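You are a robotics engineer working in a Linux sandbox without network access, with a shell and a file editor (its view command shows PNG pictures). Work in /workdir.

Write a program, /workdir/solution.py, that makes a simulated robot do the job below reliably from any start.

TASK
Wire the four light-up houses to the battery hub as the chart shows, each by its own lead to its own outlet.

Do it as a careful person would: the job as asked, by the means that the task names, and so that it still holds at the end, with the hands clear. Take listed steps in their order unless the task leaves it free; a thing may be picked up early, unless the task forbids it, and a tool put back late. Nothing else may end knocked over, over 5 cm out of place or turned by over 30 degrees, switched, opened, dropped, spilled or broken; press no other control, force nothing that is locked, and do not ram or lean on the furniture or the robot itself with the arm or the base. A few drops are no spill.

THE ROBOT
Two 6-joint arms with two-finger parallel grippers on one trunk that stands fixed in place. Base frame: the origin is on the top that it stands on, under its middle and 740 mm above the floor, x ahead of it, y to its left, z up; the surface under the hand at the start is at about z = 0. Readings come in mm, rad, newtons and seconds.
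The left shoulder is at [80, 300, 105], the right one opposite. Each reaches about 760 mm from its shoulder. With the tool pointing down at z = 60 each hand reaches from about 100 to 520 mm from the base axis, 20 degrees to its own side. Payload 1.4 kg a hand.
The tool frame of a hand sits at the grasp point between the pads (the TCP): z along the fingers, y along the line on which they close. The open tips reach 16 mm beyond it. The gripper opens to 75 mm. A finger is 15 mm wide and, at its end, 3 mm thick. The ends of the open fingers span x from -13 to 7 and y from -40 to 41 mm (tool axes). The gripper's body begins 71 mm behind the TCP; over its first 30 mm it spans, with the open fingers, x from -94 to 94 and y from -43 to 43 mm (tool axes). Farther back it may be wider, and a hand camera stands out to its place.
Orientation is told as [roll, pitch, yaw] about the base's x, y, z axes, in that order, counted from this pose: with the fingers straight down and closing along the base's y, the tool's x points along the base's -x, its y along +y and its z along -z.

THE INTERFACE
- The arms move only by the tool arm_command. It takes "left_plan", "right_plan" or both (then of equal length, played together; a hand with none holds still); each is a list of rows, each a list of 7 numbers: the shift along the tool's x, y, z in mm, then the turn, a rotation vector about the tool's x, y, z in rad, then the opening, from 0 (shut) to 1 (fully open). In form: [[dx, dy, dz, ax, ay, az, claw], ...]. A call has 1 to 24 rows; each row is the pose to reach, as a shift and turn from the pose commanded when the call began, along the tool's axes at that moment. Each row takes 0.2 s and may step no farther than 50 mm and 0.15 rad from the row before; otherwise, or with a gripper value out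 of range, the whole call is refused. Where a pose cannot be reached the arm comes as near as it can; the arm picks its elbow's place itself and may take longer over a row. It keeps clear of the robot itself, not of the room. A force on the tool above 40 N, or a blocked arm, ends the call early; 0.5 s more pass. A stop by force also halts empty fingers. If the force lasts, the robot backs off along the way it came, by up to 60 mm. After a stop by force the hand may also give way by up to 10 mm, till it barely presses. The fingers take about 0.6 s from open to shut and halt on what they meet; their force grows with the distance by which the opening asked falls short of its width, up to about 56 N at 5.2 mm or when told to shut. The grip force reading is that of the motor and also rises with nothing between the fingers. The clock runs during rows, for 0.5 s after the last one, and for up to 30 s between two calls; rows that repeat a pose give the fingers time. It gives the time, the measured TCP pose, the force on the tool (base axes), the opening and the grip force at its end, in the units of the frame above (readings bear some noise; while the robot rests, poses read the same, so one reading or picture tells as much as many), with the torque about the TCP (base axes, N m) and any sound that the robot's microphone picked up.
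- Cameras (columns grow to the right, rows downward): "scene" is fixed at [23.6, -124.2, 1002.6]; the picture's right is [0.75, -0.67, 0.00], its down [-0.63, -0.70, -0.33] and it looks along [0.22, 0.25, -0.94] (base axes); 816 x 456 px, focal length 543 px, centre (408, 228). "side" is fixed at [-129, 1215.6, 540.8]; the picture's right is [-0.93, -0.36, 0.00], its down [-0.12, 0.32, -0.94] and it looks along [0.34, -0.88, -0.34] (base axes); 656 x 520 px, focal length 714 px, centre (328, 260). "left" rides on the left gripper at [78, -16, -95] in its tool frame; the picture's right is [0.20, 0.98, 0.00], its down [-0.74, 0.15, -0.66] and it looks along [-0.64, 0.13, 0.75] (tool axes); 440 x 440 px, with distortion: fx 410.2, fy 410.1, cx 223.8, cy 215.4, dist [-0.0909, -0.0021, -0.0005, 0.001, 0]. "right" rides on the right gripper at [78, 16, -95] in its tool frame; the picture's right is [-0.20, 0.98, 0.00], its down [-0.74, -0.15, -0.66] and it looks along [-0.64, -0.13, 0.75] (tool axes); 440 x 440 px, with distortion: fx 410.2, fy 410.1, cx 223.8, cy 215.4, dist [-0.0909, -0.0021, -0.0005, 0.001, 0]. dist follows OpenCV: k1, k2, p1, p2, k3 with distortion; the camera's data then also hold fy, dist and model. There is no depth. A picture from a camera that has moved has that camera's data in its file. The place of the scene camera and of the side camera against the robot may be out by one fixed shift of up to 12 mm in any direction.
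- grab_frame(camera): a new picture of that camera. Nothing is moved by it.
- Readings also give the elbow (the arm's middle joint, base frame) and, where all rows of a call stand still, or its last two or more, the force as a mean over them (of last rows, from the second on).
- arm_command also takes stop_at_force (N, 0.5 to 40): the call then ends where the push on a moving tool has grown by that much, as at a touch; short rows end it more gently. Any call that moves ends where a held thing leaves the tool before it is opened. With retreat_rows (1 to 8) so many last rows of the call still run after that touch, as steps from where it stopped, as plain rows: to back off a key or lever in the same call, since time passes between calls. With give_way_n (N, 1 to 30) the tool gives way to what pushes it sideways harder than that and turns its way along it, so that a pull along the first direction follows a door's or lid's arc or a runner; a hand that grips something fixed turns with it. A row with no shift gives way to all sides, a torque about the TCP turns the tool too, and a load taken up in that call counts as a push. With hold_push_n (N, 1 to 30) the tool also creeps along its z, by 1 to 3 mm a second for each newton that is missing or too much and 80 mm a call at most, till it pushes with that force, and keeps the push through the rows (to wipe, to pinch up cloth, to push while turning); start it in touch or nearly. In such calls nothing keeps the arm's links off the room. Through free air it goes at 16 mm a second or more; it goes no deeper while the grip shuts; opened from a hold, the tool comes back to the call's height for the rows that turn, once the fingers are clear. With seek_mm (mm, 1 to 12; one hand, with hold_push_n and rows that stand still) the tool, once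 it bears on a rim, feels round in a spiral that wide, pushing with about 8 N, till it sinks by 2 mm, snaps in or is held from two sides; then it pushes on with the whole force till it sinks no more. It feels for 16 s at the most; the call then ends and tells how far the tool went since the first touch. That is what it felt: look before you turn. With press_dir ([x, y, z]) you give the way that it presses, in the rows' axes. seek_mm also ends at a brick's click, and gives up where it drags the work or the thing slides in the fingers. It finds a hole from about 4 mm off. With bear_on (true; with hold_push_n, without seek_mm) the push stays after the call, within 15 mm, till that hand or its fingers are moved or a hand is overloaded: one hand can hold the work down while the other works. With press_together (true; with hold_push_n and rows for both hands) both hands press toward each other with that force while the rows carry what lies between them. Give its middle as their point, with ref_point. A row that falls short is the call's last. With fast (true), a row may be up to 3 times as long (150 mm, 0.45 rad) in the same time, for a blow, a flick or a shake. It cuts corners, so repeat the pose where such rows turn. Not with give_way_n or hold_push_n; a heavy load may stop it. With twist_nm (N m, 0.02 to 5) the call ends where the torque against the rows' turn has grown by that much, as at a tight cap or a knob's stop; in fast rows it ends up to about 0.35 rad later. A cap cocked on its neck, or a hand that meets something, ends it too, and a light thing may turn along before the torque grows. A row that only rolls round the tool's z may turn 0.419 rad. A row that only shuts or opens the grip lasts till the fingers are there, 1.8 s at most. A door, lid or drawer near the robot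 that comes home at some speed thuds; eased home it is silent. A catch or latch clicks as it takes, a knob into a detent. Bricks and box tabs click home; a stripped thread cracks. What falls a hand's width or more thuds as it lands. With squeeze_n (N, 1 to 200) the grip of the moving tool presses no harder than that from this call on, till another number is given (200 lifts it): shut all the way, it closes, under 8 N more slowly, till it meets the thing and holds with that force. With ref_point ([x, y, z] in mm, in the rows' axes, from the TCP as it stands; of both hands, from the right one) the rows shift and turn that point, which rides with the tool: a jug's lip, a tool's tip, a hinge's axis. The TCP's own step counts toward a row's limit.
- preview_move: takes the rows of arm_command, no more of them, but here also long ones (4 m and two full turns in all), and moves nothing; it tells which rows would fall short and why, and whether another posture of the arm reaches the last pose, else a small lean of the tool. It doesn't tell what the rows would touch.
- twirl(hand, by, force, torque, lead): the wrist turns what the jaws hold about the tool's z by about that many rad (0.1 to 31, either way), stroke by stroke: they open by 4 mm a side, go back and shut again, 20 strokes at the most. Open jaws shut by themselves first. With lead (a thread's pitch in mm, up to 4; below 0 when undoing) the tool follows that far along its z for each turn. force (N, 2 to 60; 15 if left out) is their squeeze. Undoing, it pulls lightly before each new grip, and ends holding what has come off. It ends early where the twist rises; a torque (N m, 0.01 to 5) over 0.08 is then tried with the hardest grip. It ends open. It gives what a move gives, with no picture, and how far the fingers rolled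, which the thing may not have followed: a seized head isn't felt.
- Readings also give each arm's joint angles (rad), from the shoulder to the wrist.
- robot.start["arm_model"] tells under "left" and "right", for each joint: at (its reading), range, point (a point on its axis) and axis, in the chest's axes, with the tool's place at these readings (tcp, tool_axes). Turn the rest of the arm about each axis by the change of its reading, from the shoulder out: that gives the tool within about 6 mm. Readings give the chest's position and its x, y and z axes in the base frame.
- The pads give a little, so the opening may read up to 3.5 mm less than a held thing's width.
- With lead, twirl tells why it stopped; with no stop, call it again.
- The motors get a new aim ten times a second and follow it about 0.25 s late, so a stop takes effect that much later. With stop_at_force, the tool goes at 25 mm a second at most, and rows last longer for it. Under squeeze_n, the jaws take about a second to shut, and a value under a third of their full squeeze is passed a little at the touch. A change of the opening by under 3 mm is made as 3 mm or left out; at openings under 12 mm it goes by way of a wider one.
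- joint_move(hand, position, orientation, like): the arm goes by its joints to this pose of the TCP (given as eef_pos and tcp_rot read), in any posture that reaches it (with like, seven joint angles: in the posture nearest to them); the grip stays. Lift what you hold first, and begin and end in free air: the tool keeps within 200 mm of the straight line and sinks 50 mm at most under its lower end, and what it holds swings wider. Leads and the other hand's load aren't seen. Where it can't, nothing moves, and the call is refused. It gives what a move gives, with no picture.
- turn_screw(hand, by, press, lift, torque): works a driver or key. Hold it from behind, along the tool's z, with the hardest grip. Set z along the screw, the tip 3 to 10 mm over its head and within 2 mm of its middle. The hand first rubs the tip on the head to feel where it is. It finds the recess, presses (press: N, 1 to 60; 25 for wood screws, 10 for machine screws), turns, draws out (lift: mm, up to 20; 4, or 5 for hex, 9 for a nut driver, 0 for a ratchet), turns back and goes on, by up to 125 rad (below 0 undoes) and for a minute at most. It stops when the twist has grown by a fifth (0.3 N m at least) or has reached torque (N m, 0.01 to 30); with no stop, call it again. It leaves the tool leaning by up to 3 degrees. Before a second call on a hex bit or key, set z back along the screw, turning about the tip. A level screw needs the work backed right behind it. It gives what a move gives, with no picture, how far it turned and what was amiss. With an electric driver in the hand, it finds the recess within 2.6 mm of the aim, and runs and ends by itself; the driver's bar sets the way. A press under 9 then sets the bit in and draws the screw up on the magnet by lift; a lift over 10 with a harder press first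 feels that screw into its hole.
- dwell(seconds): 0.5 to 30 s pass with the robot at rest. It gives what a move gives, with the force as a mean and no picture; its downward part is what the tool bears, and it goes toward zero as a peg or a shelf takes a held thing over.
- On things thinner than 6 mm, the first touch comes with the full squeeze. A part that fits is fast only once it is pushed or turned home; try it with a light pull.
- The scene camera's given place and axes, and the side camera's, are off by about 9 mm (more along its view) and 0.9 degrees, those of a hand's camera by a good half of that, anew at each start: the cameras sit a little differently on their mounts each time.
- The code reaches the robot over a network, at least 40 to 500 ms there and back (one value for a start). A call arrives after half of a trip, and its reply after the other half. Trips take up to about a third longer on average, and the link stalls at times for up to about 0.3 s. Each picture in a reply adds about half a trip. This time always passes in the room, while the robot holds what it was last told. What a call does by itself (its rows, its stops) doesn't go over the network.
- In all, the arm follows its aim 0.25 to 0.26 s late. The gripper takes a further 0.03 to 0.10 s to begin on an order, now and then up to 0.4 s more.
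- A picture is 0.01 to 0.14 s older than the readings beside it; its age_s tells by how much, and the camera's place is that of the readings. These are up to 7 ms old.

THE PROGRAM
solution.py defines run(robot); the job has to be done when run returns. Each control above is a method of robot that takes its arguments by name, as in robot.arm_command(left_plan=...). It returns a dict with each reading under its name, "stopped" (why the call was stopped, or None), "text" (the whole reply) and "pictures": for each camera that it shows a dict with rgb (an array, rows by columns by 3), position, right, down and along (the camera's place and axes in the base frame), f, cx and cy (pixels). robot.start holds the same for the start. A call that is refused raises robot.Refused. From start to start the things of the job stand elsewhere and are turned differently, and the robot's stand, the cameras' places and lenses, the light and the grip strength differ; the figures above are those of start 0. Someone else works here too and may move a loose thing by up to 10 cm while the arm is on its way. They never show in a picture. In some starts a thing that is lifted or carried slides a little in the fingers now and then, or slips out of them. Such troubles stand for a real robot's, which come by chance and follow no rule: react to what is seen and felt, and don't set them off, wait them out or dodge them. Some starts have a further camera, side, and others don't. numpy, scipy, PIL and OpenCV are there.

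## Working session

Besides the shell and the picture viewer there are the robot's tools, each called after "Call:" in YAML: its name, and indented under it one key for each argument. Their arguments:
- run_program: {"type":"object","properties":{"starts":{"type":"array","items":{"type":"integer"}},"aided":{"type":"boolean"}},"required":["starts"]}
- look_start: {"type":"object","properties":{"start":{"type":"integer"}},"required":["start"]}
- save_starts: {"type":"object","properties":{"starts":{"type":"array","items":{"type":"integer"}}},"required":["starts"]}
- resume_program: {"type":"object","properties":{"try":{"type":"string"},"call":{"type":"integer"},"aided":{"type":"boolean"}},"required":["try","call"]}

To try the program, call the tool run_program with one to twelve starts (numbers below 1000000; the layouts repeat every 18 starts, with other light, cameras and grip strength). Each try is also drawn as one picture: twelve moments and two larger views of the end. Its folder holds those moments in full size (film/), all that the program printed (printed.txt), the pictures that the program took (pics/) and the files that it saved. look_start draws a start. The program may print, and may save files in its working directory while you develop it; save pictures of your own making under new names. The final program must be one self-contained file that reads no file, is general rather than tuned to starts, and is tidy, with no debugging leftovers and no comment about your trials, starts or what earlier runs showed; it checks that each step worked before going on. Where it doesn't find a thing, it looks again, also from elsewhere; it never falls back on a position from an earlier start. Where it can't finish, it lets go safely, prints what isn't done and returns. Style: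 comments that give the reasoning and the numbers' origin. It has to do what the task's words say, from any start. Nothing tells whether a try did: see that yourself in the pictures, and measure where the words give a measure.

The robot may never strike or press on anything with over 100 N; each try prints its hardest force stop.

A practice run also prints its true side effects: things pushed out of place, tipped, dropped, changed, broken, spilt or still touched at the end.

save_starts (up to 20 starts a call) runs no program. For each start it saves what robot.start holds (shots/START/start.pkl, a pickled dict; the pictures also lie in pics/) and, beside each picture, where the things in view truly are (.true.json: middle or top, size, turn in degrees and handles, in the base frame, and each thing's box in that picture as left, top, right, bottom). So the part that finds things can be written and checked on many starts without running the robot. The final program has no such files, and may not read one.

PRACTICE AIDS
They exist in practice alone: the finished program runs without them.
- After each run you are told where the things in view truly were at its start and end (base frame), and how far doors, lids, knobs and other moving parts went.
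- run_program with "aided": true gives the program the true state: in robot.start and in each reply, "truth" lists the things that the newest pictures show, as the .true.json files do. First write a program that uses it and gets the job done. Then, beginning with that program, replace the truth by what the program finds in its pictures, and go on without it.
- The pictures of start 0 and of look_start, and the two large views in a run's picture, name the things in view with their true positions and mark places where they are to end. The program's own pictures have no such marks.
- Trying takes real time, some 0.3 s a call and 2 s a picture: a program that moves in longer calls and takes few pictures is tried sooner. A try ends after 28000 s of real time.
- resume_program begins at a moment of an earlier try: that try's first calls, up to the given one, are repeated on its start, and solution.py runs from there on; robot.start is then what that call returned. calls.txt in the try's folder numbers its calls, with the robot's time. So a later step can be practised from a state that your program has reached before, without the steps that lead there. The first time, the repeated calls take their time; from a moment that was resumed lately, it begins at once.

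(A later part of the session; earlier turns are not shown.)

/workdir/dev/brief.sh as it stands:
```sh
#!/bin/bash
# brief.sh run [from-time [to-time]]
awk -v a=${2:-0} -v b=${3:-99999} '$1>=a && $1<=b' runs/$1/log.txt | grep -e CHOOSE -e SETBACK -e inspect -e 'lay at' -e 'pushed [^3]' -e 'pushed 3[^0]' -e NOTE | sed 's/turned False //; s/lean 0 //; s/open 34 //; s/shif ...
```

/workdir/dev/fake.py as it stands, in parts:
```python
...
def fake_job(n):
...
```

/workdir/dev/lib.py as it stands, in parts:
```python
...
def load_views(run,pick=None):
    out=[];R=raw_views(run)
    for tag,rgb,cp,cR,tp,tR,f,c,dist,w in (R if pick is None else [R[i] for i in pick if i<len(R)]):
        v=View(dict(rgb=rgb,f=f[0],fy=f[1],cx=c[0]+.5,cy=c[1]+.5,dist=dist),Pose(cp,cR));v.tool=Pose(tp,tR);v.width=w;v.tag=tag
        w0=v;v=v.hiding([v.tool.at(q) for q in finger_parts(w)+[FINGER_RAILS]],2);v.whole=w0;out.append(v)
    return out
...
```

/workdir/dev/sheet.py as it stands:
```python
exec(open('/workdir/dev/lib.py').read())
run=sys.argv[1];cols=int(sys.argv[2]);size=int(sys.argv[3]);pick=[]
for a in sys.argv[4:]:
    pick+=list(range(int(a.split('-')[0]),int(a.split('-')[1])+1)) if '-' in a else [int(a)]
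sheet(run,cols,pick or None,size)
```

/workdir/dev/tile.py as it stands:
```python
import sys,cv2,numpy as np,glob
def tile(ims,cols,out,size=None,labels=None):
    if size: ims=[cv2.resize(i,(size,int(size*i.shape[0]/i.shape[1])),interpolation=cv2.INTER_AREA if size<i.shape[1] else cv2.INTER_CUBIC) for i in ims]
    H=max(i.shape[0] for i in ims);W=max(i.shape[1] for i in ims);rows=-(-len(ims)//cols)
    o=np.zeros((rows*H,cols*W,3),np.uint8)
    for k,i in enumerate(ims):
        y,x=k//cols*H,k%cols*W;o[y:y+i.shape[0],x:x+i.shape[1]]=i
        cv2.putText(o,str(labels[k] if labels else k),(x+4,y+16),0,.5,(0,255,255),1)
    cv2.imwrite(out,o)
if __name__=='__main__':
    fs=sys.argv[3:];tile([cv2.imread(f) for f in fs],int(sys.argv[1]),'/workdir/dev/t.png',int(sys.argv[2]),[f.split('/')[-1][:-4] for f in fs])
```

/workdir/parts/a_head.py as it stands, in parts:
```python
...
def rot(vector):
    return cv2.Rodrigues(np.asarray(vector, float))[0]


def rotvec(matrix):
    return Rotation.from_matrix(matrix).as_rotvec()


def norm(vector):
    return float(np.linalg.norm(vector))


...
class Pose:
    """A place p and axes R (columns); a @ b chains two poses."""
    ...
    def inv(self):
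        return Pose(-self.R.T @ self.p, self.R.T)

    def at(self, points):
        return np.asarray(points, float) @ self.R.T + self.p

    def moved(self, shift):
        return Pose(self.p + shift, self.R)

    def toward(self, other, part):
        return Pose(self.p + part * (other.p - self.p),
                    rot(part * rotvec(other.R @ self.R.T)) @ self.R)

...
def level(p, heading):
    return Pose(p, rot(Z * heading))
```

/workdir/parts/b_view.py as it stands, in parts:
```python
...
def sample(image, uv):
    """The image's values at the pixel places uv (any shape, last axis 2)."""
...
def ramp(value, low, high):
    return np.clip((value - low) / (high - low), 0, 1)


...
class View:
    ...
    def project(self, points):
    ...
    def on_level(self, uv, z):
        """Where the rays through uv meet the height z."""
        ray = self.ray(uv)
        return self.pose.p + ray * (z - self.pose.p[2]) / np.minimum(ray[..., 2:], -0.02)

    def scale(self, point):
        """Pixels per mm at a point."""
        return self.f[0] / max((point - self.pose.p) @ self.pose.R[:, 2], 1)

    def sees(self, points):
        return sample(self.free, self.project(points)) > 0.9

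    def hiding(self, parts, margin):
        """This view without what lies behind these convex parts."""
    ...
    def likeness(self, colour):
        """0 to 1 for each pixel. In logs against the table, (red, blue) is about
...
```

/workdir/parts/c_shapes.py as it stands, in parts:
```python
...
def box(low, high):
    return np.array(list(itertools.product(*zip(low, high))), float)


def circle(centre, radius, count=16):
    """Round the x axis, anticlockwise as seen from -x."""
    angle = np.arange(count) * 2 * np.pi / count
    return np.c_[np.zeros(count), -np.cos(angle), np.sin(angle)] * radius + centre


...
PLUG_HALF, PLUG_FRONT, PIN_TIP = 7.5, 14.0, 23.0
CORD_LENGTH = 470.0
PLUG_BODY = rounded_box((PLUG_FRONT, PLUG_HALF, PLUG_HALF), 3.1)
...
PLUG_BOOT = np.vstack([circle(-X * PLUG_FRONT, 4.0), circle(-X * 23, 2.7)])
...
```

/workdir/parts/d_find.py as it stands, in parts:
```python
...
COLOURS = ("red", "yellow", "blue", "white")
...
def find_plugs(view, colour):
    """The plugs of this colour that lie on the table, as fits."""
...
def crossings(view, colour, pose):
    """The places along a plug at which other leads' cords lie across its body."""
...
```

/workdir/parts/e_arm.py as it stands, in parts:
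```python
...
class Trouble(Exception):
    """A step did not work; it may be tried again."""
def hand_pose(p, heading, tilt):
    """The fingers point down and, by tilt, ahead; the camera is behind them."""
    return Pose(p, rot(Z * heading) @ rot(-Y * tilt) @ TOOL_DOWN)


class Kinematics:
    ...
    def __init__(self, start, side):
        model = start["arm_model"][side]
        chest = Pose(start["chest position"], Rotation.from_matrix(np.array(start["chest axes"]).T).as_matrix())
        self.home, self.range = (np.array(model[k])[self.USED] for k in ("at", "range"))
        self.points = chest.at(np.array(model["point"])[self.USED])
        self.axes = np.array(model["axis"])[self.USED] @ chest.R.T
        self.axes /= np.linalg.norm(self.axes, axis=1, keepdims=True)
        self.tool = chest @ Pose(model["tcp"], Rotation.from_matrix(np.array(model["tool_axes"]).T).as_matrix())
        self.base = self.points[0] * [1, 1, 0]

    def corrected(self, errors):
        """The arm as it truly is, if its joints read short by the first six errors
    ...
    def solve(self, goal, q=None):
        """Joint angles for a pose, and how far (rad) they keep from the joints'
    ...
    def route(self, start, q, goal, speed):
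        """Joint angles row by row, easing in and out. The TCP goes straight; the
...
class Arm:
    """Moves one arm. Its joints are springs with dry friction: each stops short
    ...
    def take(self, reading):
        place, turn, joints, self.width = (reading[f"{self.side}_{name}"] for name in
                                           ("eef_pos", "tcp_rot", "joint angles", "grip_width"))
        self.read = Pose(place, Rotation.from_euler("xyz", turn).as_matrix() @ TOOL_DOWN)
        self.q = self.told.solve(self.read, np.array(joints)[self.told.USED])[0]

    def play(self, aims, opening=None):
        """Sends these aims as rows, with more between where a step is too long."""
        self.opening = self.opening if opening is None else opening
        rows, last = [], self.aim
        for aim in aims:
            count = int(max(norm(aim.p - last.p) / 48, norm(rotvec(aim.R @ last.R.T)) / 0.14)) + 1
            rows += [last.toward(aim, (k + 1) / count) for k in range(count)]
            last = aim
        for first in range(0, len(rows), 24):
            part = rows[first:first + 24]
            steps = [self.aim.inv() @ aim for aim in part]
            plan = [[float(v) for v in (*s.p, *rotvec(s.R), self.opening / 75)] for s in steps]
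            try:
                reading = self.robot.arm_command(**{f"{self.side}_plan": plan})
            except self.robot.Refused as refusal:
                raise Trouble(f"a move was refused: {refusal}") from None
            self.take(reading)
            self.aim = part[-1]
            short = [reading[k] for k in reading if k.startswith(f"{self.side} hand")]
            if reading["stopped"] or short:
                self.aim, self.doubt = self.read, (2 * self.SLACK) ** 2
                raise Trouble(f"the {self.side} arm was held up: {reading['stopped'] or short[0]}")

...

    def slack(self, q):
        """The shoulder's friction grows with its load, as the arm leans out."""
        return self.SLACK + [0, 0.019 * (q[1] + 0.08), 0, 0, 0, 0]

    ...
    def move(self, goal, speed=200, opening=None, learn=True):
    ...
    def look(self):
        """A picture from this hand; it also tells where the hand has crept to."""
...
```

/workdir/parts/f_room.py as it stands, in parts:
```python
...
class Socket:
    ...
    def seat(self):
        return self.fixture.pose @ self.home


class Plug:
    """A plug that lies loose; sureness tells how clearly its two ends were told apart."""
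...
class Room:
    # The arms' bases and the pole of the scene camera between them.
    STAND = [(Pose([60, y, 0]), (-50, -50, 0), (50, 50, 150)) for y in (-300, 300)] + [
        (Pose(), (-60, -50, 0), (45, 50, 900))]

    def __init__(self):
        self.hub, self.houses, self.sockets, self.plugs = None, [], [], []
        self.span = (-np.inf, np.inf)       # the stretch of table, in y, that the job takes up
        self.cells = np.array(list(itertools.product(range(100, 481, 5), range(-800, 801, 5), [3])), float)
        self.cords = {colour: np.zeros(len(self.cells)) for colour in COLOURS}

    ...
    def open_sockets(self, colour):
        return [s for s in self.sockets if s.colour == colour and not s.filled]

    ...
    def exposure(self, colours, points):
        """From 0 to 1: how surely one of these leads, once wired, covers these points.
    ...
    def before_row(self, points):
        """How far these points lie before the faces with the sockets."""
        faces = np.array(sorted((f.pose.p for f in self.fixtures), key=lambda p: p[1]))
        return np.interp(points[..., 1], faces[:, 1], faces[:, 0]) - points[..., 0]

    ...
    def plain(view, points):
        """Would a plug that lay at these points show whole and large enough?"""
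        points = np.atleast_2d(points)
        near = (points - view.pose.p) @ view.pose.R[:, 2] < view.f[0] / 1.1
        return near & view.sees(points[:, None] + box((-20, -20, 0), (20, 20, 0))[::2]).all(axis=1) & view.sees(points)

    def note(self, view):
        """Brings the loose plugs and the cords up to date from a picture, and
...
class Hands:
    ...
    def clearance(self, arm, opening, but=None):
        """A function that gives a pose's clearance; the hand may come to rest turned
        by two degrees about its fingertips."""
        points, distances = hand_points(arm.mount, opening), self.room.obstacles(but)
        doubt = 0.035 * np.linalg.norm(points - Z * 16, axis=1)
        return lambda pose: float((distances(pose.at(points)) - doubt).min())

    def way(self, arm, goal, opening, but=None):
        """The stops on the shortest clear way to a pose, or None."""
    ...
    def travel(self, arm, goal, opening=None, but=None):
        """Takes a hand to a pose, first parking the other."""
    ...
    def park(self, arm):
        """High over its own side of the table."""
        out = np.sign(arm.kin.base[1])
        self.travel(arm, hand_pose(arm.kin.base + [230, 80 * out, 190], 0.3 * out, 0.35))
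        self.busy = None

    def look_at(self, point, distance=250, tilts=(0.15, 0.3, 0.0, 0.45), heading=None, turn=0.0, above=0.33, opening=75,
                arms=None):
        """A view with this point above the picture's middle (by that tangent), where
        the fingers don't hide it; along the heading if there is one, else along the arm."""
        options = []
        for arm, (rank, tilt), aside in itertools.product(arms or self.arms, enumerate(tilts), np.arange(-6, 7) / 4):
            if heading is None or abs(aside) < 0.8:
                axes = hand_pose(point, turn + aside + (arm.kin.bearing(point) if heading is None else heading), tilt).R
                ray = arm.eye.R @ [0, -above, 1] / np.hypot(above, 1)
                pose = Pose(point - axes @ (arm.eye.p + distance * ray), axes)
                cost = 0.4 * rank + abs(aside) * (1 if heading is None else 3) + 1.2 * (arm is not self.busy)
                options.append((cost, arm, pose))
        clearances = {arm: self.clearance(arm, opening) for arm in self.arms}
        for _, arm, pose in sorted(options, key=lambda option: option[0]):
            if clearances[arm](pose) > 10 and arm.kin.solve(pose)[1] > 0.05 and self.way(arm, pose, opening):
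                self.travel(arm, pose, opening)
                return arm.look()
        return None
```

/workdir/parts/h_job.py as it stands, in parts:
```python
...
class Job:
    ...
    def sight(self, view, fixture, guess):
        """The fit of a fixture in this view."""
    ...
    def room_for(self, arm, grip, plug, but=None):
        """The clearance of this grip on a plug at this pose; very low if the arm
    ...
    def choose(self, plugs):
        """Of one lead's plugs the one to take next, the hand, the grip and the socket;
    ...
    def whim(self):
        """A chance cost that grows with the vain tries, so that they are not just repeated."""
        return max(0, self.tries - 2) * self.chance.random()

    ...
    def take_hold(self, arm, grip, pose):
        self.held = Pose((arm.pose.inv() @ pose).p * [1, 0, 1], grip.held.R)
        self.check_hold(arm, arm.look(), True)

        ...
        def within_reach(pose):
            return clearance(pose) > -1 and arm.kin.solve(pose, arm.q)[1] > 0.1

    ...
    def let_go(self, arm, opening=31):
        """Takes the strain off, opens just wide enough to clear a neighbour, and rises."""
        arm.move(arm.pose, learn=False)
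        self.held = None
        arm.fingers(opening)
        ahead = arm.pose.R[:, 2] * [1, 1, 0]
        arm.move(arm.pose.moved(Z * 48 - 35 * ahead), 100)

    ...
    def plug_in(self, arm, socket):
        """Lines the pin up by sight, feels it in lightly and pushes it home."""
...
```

View /workdir/dev/t.png

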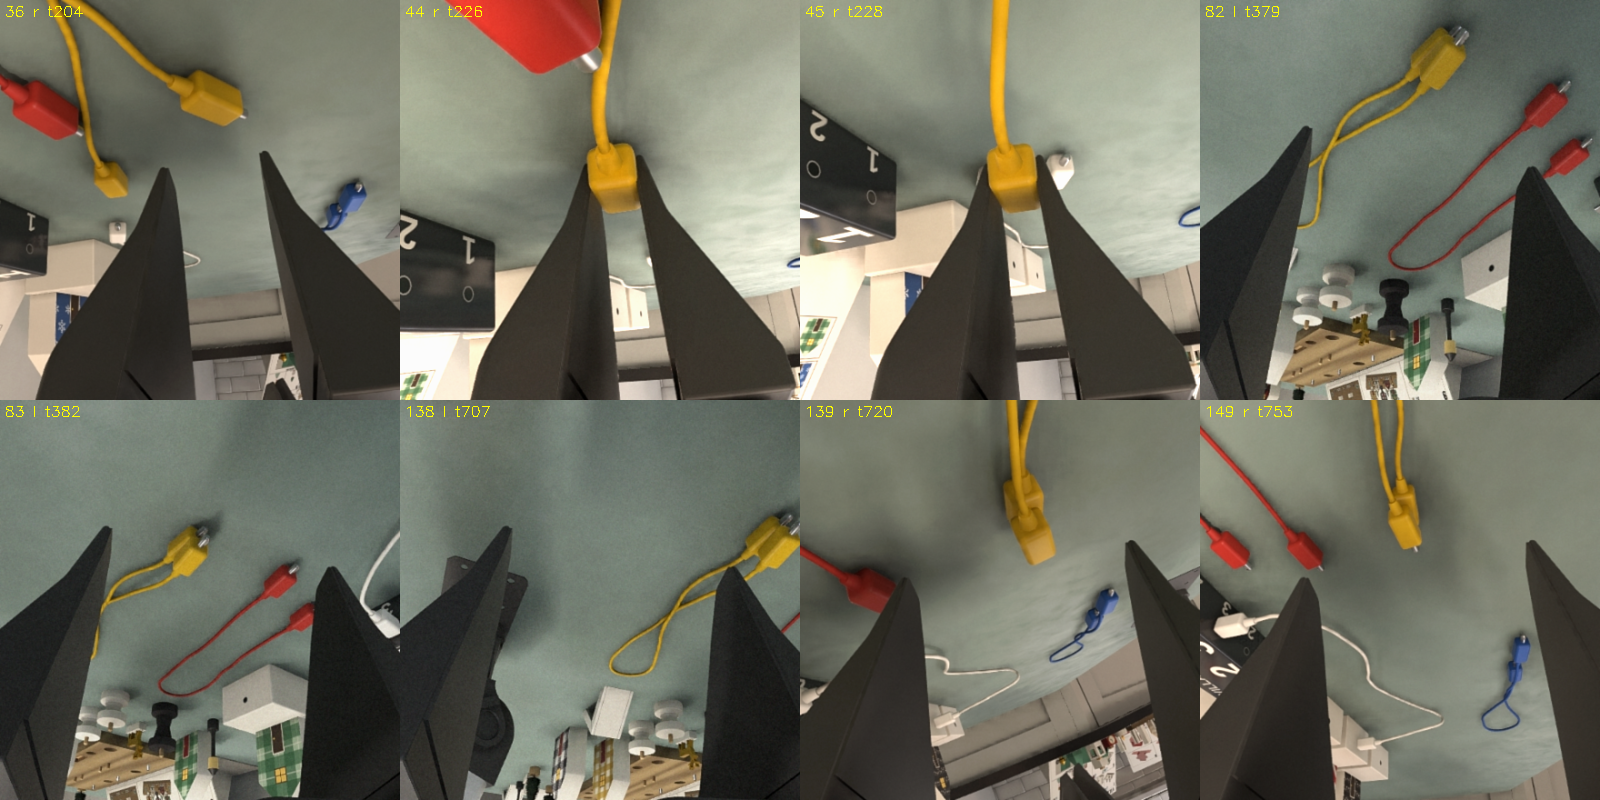

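```bash
cd /workdir && dev/brief.sh 017_start4 | tail -32; grep -n "hunt" runs/017_start4/log.txt | awk '{print $2,$3,$5,$6,$7}' | tail -60 | head -12
```

```text
 197 v41 lay at [180. 80. 7.5] 86
 211 v42 CHOOSE white [280. 64. 8] -105 left its house 1.5
 264 v57 inspect white its house [-0. 0.1 0.1] [0.3 -0.2 0.2] support 1.0 92 inside 1.0
 264 v57 CHOOSE white [233. 59. 9] -103 left outlet 3 2.1
 327 v75 inspect white outlet 3 [0. -0.1 0.5] [-1.4 -0.2 -0.4] support 1.0 88 inside 1.0
 327 v75 NOTE orders [('yrb', 0.5), ('ybr', 1.1), ('ryb', 2.2), ('rby', 4.4)]
 327 v75 CHOOSE yellow [264. -51. 4] 117 right outlet 1 2.2
 340 v76 NOTE cords [2. 3. 4. 5. 6. 7. 9. 10. -7. -6. -5. -4. -2. -1. 12. 15. 16. 17. 18. 19] landing -20
 404 v96 inspect yellow outlet 1 [-0.1 0.1 0.3] [0.8 -0.3 0. ] support 1.0 91 inside 1.0
 404 v96 CHOOSE yellow [218. -50. 9] 126 right None 4.4
 426 v101 lay at [260. -40. 7.5] 17
 440 v102 CHOOSE yellow [253. -37. 14] 18 left its house 2.3
 453 v103 NOTE cords [11. 12. 12. 13. 14. 15. 16. 17] landing 0
 500 v117 inspect yellow its house [1.2 0.2 -0.6] [1.9 0.6 0.7] support 0.98 86 inside 1.0
 500 v117 NOTE orders [('rb', 0.0), ('br', 0.0)]
 500 v117 CHOOSE red [173. 96. 8] 130 right outlet 4 2.7
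 513 v118 NOTE cords [10. 11] landing -5
 573 v137 inspect red outlet 4 [0.3 0. 0.4] [0.8 0.1 0.4] support 0.99 83 inside 1.0
 573 v137 CHOOSE red [146. -68. 6] 139 right None 4.9
 585 v138 SETBACK the red plug is no longer where it was
 585 v138 CHOOSE red [126. -67. 8] 160 right None 5.0
 612 v149 lay at [280. -80. 7.5] -52
 638 v150 CHOOSE red [280. -77. 9] -50 left its house 2.3
 706 v171 inspect red its house [1.4 -0.1 -0.7] [1.1 0.2 1. ] support 1.0 88 inside 1.0
 706 v171 NOTE orders [('b', 0.0)]
 706 v171 CHOOSE blue [207. 223. 7] -100 left outlet 2 2.4
 763 v185 pushed 36
 766 v186 pushed 42
 772 v188 inspect blue outlet 2 [-0.5 0.5 0.5] [-1.8 -0. -1.9] support 0.87 87 inside 1.0
 772 v188 CHOOSE blue [176. 165. 8] -103 left None 4.6
 782 v189 SETBACK the blue plug is no longer where it was
 830 v199 SETBACK no clear way for the left hand
87 v14 yellow [280. 40.
91 v15 yellow [220. -80.
95 v16 blue [280. 60.
98 v17 blue [200. 80.
102 v18 blue [180. 180.
790 v190 blue [180. 160.
794 v191 blue [280. 20.
797 v192 blue [200. 20.
803 v193 blue [220. 360.
803 v193 blue [160. 300.
809 v194 blue [140. 80.
813 v195 blue [280. 280.
```

```bash
cd /workdir && python3 dev/sheet.py 017_start4 4 400 178 188 189 190 191 192 196 197
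```

```text
(no output)
```

View /workdir/dev/t.png

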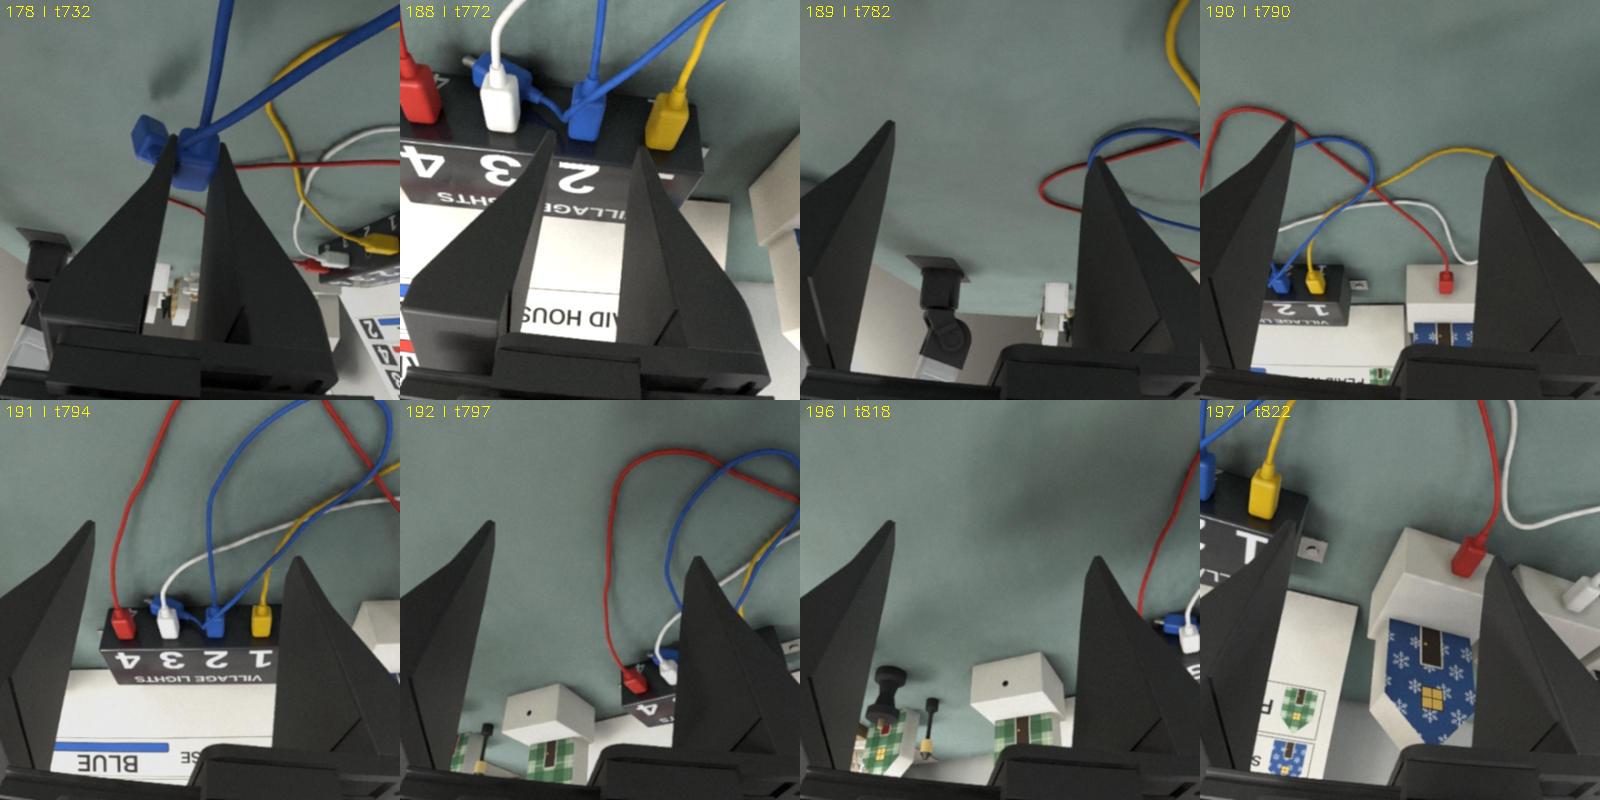

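```bash
cd /workdir
python3 - <<'E'
import sys;sys.path.insert(0,'/workdir/dev');from ed import ed
# ---- arm
ed('e',
'''        self.base = self.points[0] * [1, 1, 0]
''','''        self.base = self.points[0] * [1, 1, 0]
        self.range[0, 1] = 1.42     # swung farther inward, the arm meets the pole between the bases
''',
('    def play(self, aims','    def slack('),
'''    def send(self, aims, **options):
        """One call. Gives why it ended early, if it did."""
        steps = [self.aim.inv() @ aim for aim in aims]
        plan = [[float(v) for v in (*s.p, *rotvec(s.R), self.opening / 75)] for s in steps]
        try:
            reading = self.robot.arm_command(**{f"{self.side}_plan": plan}, **options)
        except self.robot.Refused as refusal:
            raise Trouble(f"a move was refused: {refusal}") from None
        self.take(reading)
        self.aim = aims[-1]
        short = next((reading[k] for k in reading if k.startswith(f"{self.side} hand")), None)
        if reading["stopped"] or short:
            self.aim, self.doubt = self.read, (2 * self.SLACK) ** 2
        return reading["stopped"], short

    def play(self, aims, opening=None, **options):
        """Sends these aims as rows, with more between where a step is too long."""
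        def steps(a, b):
            count = int(max(norm(b.p - a.p) / 48, norm(rotvec(b.R @ a.R.T)) / 0.14)) + 1
            return [a.toward(b, (k + 1) / count) for k in range(count)]

        self.opening = self.opening if opening is None else opening
        rows = [row for a, b in zip([self.aim] + aims, aims) for row in steps(a, b)]
        for first in range(0, len(rows), 24):
            before = self.aim
            stopped, short = self.send(rows[first:first + 24], **options)
            if short:       # at the edge of what the robot allows, the next small move would fall short too
                self.send(steps(self.aim, before)[:1] * 3)
            if stopped or short:
                raise Trouble(f"the {self.side} arm was held up: {stopped or short}")

    def fingers(self, opening, **options):
        self.play([self.aim] * 5, opening, **options)

''')
ed('f',
'(-50, -50, 0), (50, 50, 150))','(-60, -60, 0), (60, 60, 170))',
'''hand_pose(arm.kin.base + [230, 80 * out, 190], 0.3 * out, 0.35))''','''hand_pose(arm.kin.base + [190, 170 * out, 200], 0.7 * out, 0.35))''',
('        clearances = {arm: self.clearance(arm, opening) for arm in self.arms}',None),
'''        clearances, vain = {arm: self.clearance(arm, opening) for arm in self.arms}, 0
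        for _, arm, pose in sorted(options, key=lambda option: option[0]):
            if vain < 3 and clearances[arm](pose) > 10 and arm.kin.solve(pose)[1] > 0.05 and self.way(arm, pose, opening):
                try:
                    self.travel(arm, pose, opening)
                    return arm.look()
                except Trouble as trouble:
                    log("SETBACK in look", trouble)
                    vain += 1
        return None
''')
open('parts/d_find.py','a').write('''

CORD_Z, CORD_STEP = 3.0, 6.0


def on_cord(view, colour, pose, reach, swing):
    """The pose on a cord, x along it, that lies within reach mm beside this one and
    is turned by swing at most; and how plainly the cord shows there, from 0 to 1."""
    aside, turn = (v.ravel() for v in np.meshgrid(np.arange(-reach, reach + 0.1, 0.8), np.arange(-swing, swing + 0.01, 0.1)))
    # Rows of probes along a cord that is 3.6 mm thick: three on it, two beside it.
    probes = np.arange(-7.5, 8, 1.5)[:, None] + 1j * np.array([0, -1.2, 1.2, -4.5, 4.5])
    probes = 1j * aside[:, None, None] + np.exp(1j * turn)[:, None, None] * probes
    uv = view.project(pose.at(np.stack([probes.real, probes.imag, 0 * probes.real], axis=-1)))
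    scores = sample(view.likeness(colour) * view.free, uv).mean(axis=1) @ [0.4, 0.3, 0.3, -0.25, -0.25]
    best = (scores - 0.02 * abs(aside) - 0.3 * abs(turn) * (swing < 3)).argmax()
    return pose @ level(Y * aside[best], turn[best]), float(scores[best])


def trace_cord(view, colour, start, swing=0.6):
    """Poses along a cord from this one on, and whether it goes on out of sight.
    Where it hangs in the air, they lie where it shows against the table."""
    here, ahead = view.on_level(view.project(start.at([0 * X, X])), CORD_Z)
    pose, score = on_cord(view, colour, level(here, np.arctan2(*(ahead - here)[1::-1])), 12, swing)
    path, gap = [], 0
    # Other cords may hide it for some steps.
    while gap < 5 and len(path) < CORD_LENGTH / CORD_STEP:
        gap = 0 if score > 0.3 else gap + 1
        path.append(pose)
        pose = pose @ Pose(X * CORD_STEP)
        if not view.sees(pose.at(box((0, -3, 0), (7, 3, 0)))).all():
            return path[:len(path) - gap], True
        found, score = on_cord(view, colour, pose, 2.4 + 0.8 * gap, 0.6)
        pose = found if score > 0.3 else pose
    return path[:len(path) - gap], False
''')
E
cat > dev/t_trace.py <<'E'
exec(open('/workdir/dev/lib.py').read())
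def log(*a,**k): pass
ims=[];tags=[]
for run,ids in (('017_start4',[191,190,192,14,118,102]),('017_start6',[82,138,149,139,85,87]),('017_start20',[140,161,187,65])):
    for v in load_views(run,ids):
        im=v.rgb.clip(0,255).astype(np.uint8)[...,::-1].copy()
        for c in COLOURS:
            starts=[f.pose@level(-X*25,np.pi) for f in find_plugs(v,c) if f.rating>.6][:1]
            sw=.6
            if not starts:
                m=cv2.erode((v.likeness(c)*v.free>.7).astype(np.uint8),np.ones((3,3)));r,k=np.nonzero(m)
                P=v.on_level(np.c_[k,r].astype(float),3) if len(r) else np.zeros((0,3));P=P[(P[:,0]<340)&(P[:,0]>120)&(np.linalg.norm(P-v.pose.p,axis=1)<350)]
                if len(P)<30: continue
                starts=[level(P[len(P)//2],0)];sw=3.1
            for s in starts:
              for back in ((0,) if sw<3 else (0,1)):
                if back and path: path,op=trace_cord(v,c,path[0]@level(0*X,np.pi))
                else: path,op=trace_cord(v,c,s,sw)
                for k,p in enumerate(path): cv2.circle(im,tuple(v.project(p.p).round().astype(int).tolist()),2,(255,0,255) if k else (0,0,0),-1)
                if path: cv2.circle(im,tuple(v.project(path[-1].p).round().astype(int).tolist()),7,(0,255,0) if op else (0,0,255),2)
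        ims.append(im);tags.append(v.tag)
tile(ims,4,'/workdir/dev/t.png',400,tags)
E
python3 dev/t_trace.py
```

```text
(no output)
```

View /workdir/dev/t.png

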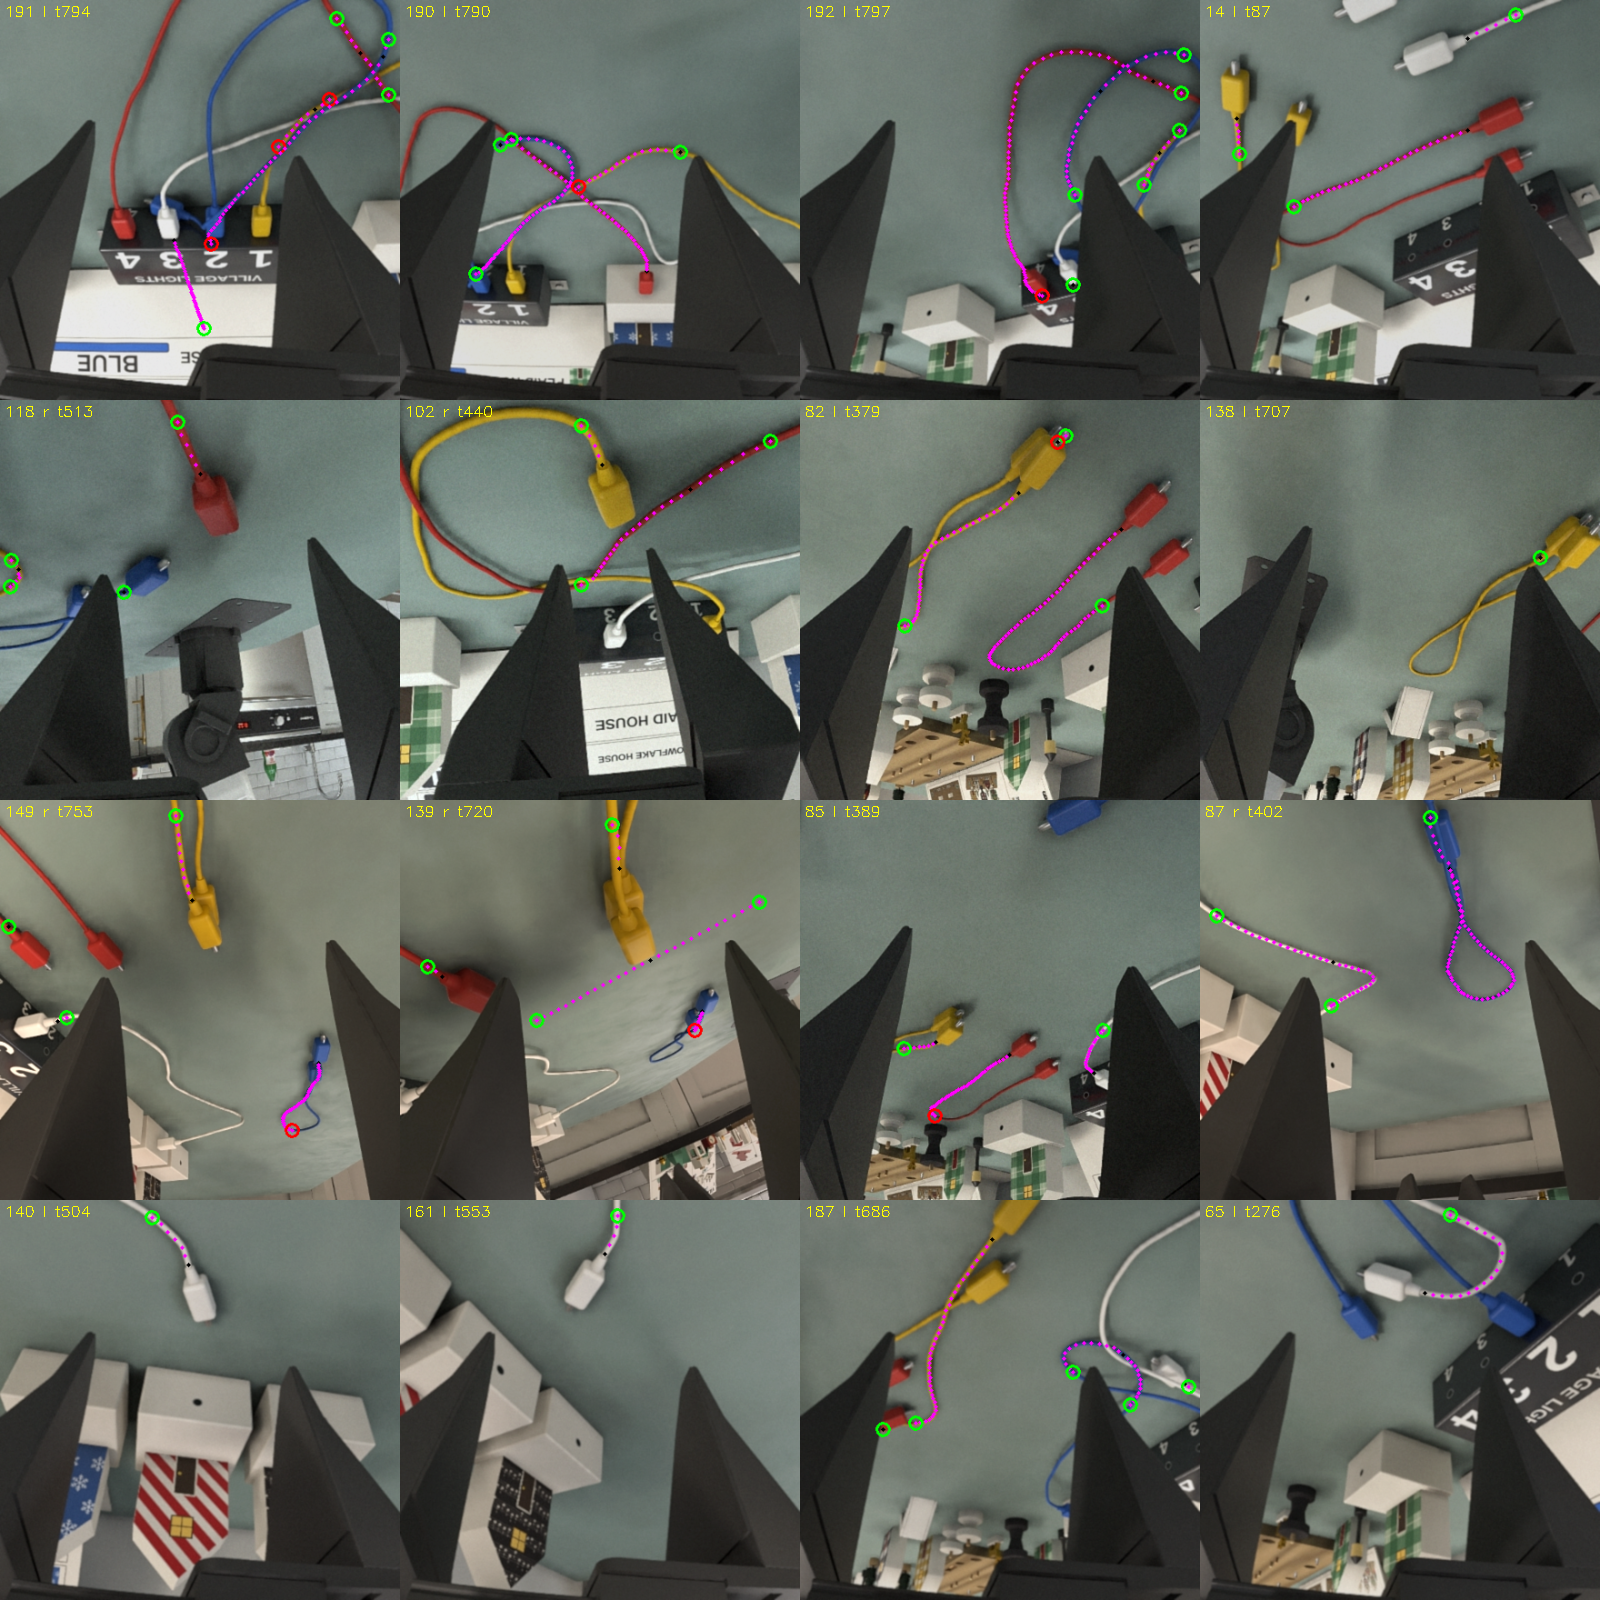

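```bash
cd /workdir && python3 - <<'E'
import sys;sys.path.insert(0,'/workdir/dev');from ed import ed
ed('b',
('            elif colour == "green":','            else:'),'',
'''    def likeness(self, colour):''','''    def strands(self, colour):
        """The likeness for cords. The table may look white in the hand's shadow, but
        a white cord is lighter than what lies round it."""
        if colour != "white":
            return self.likeness(colour)
        if "strands" not in self.maps:
            self.maps["strands"] = self.likeness(colour) * ramp(self.light - cv2.blur(self.light, (41, 41)), 0.03, 0.15)
        return self.maps["strands"]

    def likeness(self, colour):''')
ed('d',
'sample(view.likeness(colour) * view.free, uv).mean(axis=1) @ [0.4, 0.3, 0.3, -0.25, -0.25]','sample(view.strands(colour) * view.free, uv).mean(axis=1) @ [0.4, 0.3, 0.3, -0.4, -0.4]',
'if not view.sees(pose.at(box((0, -3, 0), (7, 3, 0)))).all():','if view.scale(pose.p) < 1 or not view.sees(pose.at(box((0, -3, 0), (7, 3, 0)))).all():')
ed('f',
'sample(cv2.dilate(view.likeness(colour), np.ones((5, 5))), uv)','sample(cv2.dilate(view.strands(colour), np.ones((5, 5))), uv)',
('    def parking(self','        fold = '),
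'''    def open_spots(self):
        """A grid of places for a plug in the open, between the row and the robot."""
        spots = self.cells[(self.cells[:, :2] % 20 == 0).all(axis=1)] * [1, 1, 0] + Z * PLUG_HALF
        spots = spots[(abs(self.before_row(spots) - 165) < 90) & (spots[:, 1] > self.span[0] + 70) & (spots[:, 1] < self.span[1] - 70)]
        for pose, _, _ in self.STAND:
            spots = spots[np.linalg.norm(spots - pose.p, axis=1) > 170]
        return spots

    def crowding(self, colour, points):
        """How much of this lead's cord was last seen round each point: 1 for a cord through it."""
        cord = self.cells[self.cords[colour] > 0.5]
        return np.exp(-(np.linalg.norm(points[:, None] - cord, axis=2) / 25) ** 2).sum(axis=1) / 12

    def parking(self, colour, start, earlier):
        """Free spots to which a plug may be moved from this pose, and what speaks against
        each: the bows of the leads that are wired earlier, the way there, and its cord
        being drawn over other plugs or shoved among the things beyond the row's ends."""
        middle, half, spots = np.mean(self.span), np.ptp(self.span) / 2, self.open_spots()
        for socket in self.sockets:
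            if socket.filled and socket.colour == colour:
                spots = spots[np.linalg.norm(spots - socket.seat.p, axis=1) < 0.7 * CORD_LENGTH]
''',
'''    def loose(self, colour):
''','''    def missing(self, colour):
        return len(self.loose(colour)) < len(self.open_sockets(colour))

    def loose(self, colour):
''')
ed('g',
('def hunt(',None),
'''def hunt(hands, room, colour, looks, near=None, turn=0.0):
    """Looks over the table, first where this lead was last seen, until all its
    loose plugs are known or so many looks are used up."""
    spots = room.cells[(room.cells[:, :2] % 20 == 0).all(axis=1)] + Z * 4.5
    spots = spots[(room.before_row(spots) > 8) & (spots[:, 1] > room.span[0] - 40) & (spots[:, 1] < room.span[1] + 40)]
    middle = room.hub.pose.at([-150, 50, 0])
    while room.missing(colour) and len(spots) and looks:
        hints = [p.pose.p for p in room.loose(colour)] or [middle]
        cord = room.cells[room.cords[colour] > 0.6]
        apart = np.linalg.norm(spots[:, None] - spots, axis=2)
        worth = np.exp(-np.linalg.norm(spots - (hints[0] if near is None else near), axis=1) / 120)
        if len(cord) and near is None:
            worth += 0.5 * np.exp(-np.linalg.norm(spots[:, None] - cord, axis=2).min(axis=1) / 60)
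        best = ((apart < 70) @ worth).argmax() if near is None else worth.argmax()
        view = hands.look_at(spots[best], turn=turn)
        done, near = apart[best] < 30, None
        log(" hunt", colour, spots[best], view is not None)
        if view:
            room.note(view)
            done |= room.plain(view, spots)
            looks -= 1
        spots = spots[~done]


def follow_cord(hands, room, colour, start, length, swing=0.6):
    """Poses along a cord from this one on, look by look, up to its end or this length."""
    path, goes_on = [start], True
    for look in range(8):
        view = goes_on and hands.look_at(path[-1].at(X * 30) * [1, 1, 0], 290, turn=0.4 * np.sin(2 * look))
        if not view:
            break
        room.note(view)
        more, goes_on = trace_cord(view, colour, path[-1], swing)
        onward = list(itertools.takewhile(lambda pose: room.before_row(pose.p) > 5, more))
        if onward:
            path, swing = path[:-1] + onward, 0.6
        goes_on = goes_on and len(onward) == len(more) and len(path) * CORD_STEP < length
        log(" follow", colour, len(onward), path[-1].p.round(), goes_on)
    return path
''')
ed('h',
('class Grip:','# The pin is 9 mm'),
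'''class Grip:
    """A way to take a plug by its flanks, or a cord. The fingers tilt toward the pin
    (or, turned, toward the cord) and may lean aside to keep off a plinth."""
    PLUG_IN_TILT = 0.5      # less, and the fingers' beaks meet the house; more, and the camera nears the table

    def __init__(self, tilt, turned=False, lean=0.0, opening=34):
        # The fingertips end by the body's middle, their lowest corner 3.6 mm over the table: above the cords.
        hand = hand_pose([2 * np.cos(tilt) - 16 * np.sin(tilt) - 1.6, 0,
                          16 * np.cos(tilt) + 7 * np.sin(tilt) - 3.9 + 8 * abs(lean)], 0, tilt)
        self.facing = Pose(R=rot(Z * np.pi * turned))
        self.tool = self.facing @ Pose(R=rot(X * lean)) @ hand
        self.held = (self.facing @ hand).inv()      # the pads roll the plug square to them
        self.opening = opening
        self.plugs_in = tilt == self.PLUG_IN_TILT and not turned
        self.cost = 3 * abs(lean) + (34 - opening) / 16 + (self.PLUG_IN_TILT - tilt) + 0.3 * turned
        self.name = f"tilt {tilt} turned {turned} lean {lean} open {opening}"  # DEBUG

    def on(self, plug, up=0, along=0):
        return (plug @ Pose(X * along) @ self.tool).moved(Z * up)

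    def over(self, plug):
        """From here the camera has the plug just above the fingertips."""
        return self.on(plug, 42).moved(-15 * (plug @ self.facing).R[:, 0])


GRIPS = [Grip(tilt, turned, lean, opening) for tilt in (0.5, 0.3, 0.1) for turned in (False, True)
         for lean, opening in ((0, 34), (0, 26), (-0.15, 26), (0.15, 26), (-0.3, 26), (0.3, 26))]
PLAIN_GRIP = GRIPS[0]
# A cord lies lower than a plug's middle, so that these bring the fingertips down to the table.
CORD_GRIPS = [Grip(tilt, turned, 0, 17) for tilt in (0.3, 0.1, 0.5) for turned in (False, True)]

''',
"poses = [grip.on(plug), grip.over(plug)] + ([] if grip.tug is None else [grip.on(plug @ Pose(grip.tug), 12)])","poses = [grip.on(plug), grip.over(plug)]",
"def resting_place(self, arm, held, start, but=None):","def resting_place(self, arm, held, start, but=None, taken=()):",
('        for other in COLOURS:\n            cord = ','        if colour != self.lead:'),
'''        costs += sum(room.crowding(c, spots) * (0.4 if c == colour else 1.4) for c in COLOURS)
        costs += sum(20 * (np.linalg.norm(spots - place.p, axis=1) < 45) for place in taken)
''',
"np.inf if colour == self.lead else 8","np.inf if colour == self.lead or taken else 6",
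"if socket or grip.tug is not None or self","if socket or self",
"def close_on(self, arm, grip, pose, locate, but, landing=0):","def close_on(self, arm, grip, pose, locate, but, landing=0, **options):",
"        arm.fingers(0)\n","        arm.fingers(0, **options)\n",
"cords = crossings(view, plug.colour, plug.pose) if grip.tug is None else np.zeros(0)","cords = crossings(view, plug.colour, plug.pose)",
"if at == 0 or (grip.tug is None and within_reach(grip.on(plug.pose, 0, at)))),","if at == 0 or within_reach(grip.on(plug.pose, 0, at))),",
('        if grip.tug is not None:\n','        self.take_hold(arm, grip, pose)\n        # Drawn'),'',
('    def let_go(self','    def plug_in('),
'''    def let_go(self, arm, opening=31):
        """Takes the strain off, opens just wide enough to clear a neighbour, and rises."""
        with contextlib.suppress(Trouble):
            arm.move(arm.pose, learn=False)
        self.held = None
        arm.fingers(opening, squeeze_n=200)
        ahead = arm.pose.R[:, 2] * [1, 1, 0]
        arm.move(arm.pose.moved(Z * 48 - 35 * ahead), 100)

    def lay_down(self, arm):
        """The cord may drag the lead's other plug to the chosen spot, so the hand looks
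        first, and feels whether the plug gets down to the table."""
        taken = []
        for _ in range(3):
            place = self.resting_place(arm, self.held, self.last_seen, None, taken)
            if place is None:
                break
            log("  lay at", place.p, round(np.degrees(place.heading)))
            goal = place @ self.held.inv()
            # Coming in pin first leaves the cord trailing straight behind.
            above = goal.moved(Z * 40 - 25 * place.R[:, 0])
            self.hands.travel(arm, above)
            view = arm.look()
            self.room.note(view.hiding([(view.tool @ self.held).at(part) for part in (PLUG_BODY, PLUG_BOOT)], 8))
            taken.append(place)
            if all(norm(p.pose.p - place.p) > 32 for p in self.room.plugs):
                arm.move(goal.moved(Z * 0.5), 70, learn=False)
                log("  laid high by", (arm.pose.p - goal.p).round(1))
                # A cord under it keeps it 4 mm up, a plug 15.
                if arm.pose.p[2] < goal.p[2] + 7:
                    self.let_go(arm)
                    self.room.plugs.append(Plug(self.colour, place))
                    self.room.note(arm.look())
                    return
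                arm.move(above, 100)
            log("NOTE spot taken")
        raise Trouble(f"there is no place to lay the {self.colour} plug")

    def cord_to_plug(self):
        """Poses along the lead's cord, up to a plug that cannot be made out or taken."""
        room, colour = self.room, self.lead
        boot = level(-X * (PIN_TIP + 8), np.pi)
        known = [s.seat for s in room.sockets if s.colour == colour and s.filled] + [p.pose for p in room.loose(colour)]
        if not room.missing(colour):
            plugs = room.loose(colour)
            return follow_cord(self.hands, room, colour, plugs[self.tries % len(plugs)].pose @ boot, 170)[::-1]
        if known:
            return follow_cord(self.hands, room, colour, known[0] @ boot, CORD_LENGTH)
        cord = room.cells[(room.cords[colour] > 0.8) & (room.before_row(room.cells) > 60)]
        return follow_cord(self.hands, room, colour, Pose(self.chance.choice(cord)), CORD_LENGTH, np.pi) if len(cord) else []

    def draw_out(self):
        """Pinches the lead's cord near such a plug and drags that into the open."""
        def locate(view, pose):
            found, score = on_cord(view, colour, pose, 9.6, 0.4)
            log("     cord", found.p.round(1), round(np.degrees(found.heading)), round(score, 2))
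            return found if score > 0.3 else pose

        room, colour, missing = self.room, self.lead, self.room.missing(self.lead)
        path = self.cord_to_plug()
        if missing and not room.missing(colour):
            return      # it has turned up on the way
        spots, options = room.open_spots(), []
        for back, pose in list(enumerate(path[::-1]))[4:30:2]:
            costs = (abs(np.linalg.norm(spots - pose.p, axis=1) - 100) / 40 + 2 * room.exposure(self.order[:self.order.index(colour)], spots)
                     - (np.linalg.norm(spots - path[-1].p, axis=1) - norm(pose.p - path[-1].p)) / 30)
            for socket in room.sockets:
                if socket.colour == colour and socket.filled:       # the rest of the cord has to stay slack
                    costs += 99 * (np.linalg.norm(spots - socket.seat.p, axis=1) > CORD_LENGTH - 100 - back * CORD_STEP)
            cost = back / 10 + sum(room.crowding(c, pose.p[None])[0] * (1 if c == colour else 3) for c in COLOURS)
            options += [(cost + costs[k] + self.whim(), pose, spots[k]) for k in costs.argsort()[:6] if costs[k] < 50]
        for (_, pose, spot), grip, arm in itertools.product(sorted(options, key=lambda option: option[0]), CORD_GRIPS, self.hands.arms):
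            if self.room_for(arm, grip, pose) > 4 and self.room_for(arm, grip, Pose(spot + Z * 15, pose.R)) > 4:
                break
        else:
            hunt(self.hands, room, colour, 99, None, 0.7 * np.sin(2 * self.tries))
            raise Trouble(f"no hand can get at the {colour} cord")
        log("CHOOSE cord", colour, "end", path[-1].p.round(), "at", pose.p.round(), "to", spot, arm.side, grip.name)
        self.hands.travel(arm, grip.over(pose), 26)
        for socket in room.sockets:
            socket.checked = False
        # Held this lightly, the cord slips before it tears or draws its other plug.
        pose = self.close_on(arm, grip, locate(arm.look(), pose), locate, None, squeeze_n=8)
        log("NOTE pinched", arm.width)
        arm.move(arm.pose.moved(Z * 20), 60)
        arm.move(grip.on(Pose(spot + Z * 10, pose.R)), 60)
        self.let_go(arm, 17)
        room.plugs = [p for p in room.plugs if p.colour != colour]
        self.last_seen = Pose((path[-1].p + pose.p) / 2)

''',
"                hunt(self.hands, room, colour)\n","                hunt(self.hands, room, colour, 4)\n",
"hunt(self.hands, room, self.colour, self.last_seen.p","hunt(self.hands, room, self.colour, 3, self.last_seen.p",
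('            hunt(self.hands, room, self.lead, None','        plug, arm, grip, socket = choice'),
'''            hunt(self.hands, room, self.lead, 3, None, 0.7 * np.sin(2 * self.tries))
            self.tries += 1
            choice = self.choose(room.loose(self.lead)) if self.tries % 5 else None
        if choice is None:
            return self.draw_out()
''')
ed('a','import copy\n','import contextlib\nimport copy\n')
E
cat > dev/t_fuzz.py <<'E'
import sys;sys.path.insert(0,'dev')
from fake import *
def log(*a,**k): pass
def ideal(self,goal,speed=200,opening=None,learn=True):
    self.q=self.kin.route(self.pose,self.q,goal,speed)[-1];self.opening=self.width=self.opening if opening is None else opening
Arm.move=ideal;Arm.look=lambda s:True
rng=np.random.default_rng(0)
for n in (3,14):
    job=fake_job(n);h=job.hands;room=job.room
    for a in h.arms: a.move(Pose(a.pose.p+[-30,0,35],rot(-Y*.25)@a.pose.R))
    h.park(h.arms[1]);h.busy=h.arms[0];none=[];t=time.time()
    for k in range(120):
        p=np.array([rng.uniform(100,420) if k%2 else rng.uniform(100,200),rng.uniform(*room.span),5]).round()
        r=h.look_at(p,turn=rng.uniform(-.7,.7))
        if r is None: none.append(p[:2].tolist());continue
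        a=h.busy;o=np.sign(a.kin.base[1])
        if not h.way(a,hand_pose(a.kin.base+[190,170*o,200],.7*o,.35),75): print('stuck',a.side,a.pose.p,a.q)
    print(n,'unseen',none,round(time.time()-t))
E
python3 dev/t_fuzz.py; grep -n "" runs/017_start4/calls.txt | awk '$2>=770 && $2<=775'; grep -n "" runs/017_start6/calls.txt | awk '$2>=370 && $2<=374'
```

```text
3 unseen [[105.0, 358.0], [161.0, 288.0], [186.0, -297.0], [108.0, 374.0], [141.0, 292.0], [104.0, 290.0], [109.0, 279.0], [121.0, 382.0], [107.0, -266.0], [171.0, 338.0], [153.0, 358.0], [119.0, 400.0]] 22
14 unseen [[134.0, 345.0], [152.0, 323.0], [156.0, 290.0], [101.0, 371.0], [137.0, 362.0], [159.0, 319.0], [112.0, 324.0], [153.0, 355.0], [132.0, 281.0], [176.0, 331.0], [172.0, 300.0]] 21
470:470 770.0 s arm_command
471:471 771.8 s arm_command
472:472 772.2 s grab_frame
213:213 370.2 s arm_command
214:214 372.0 s arm_command
215:215 372.3 s grab_frame
```

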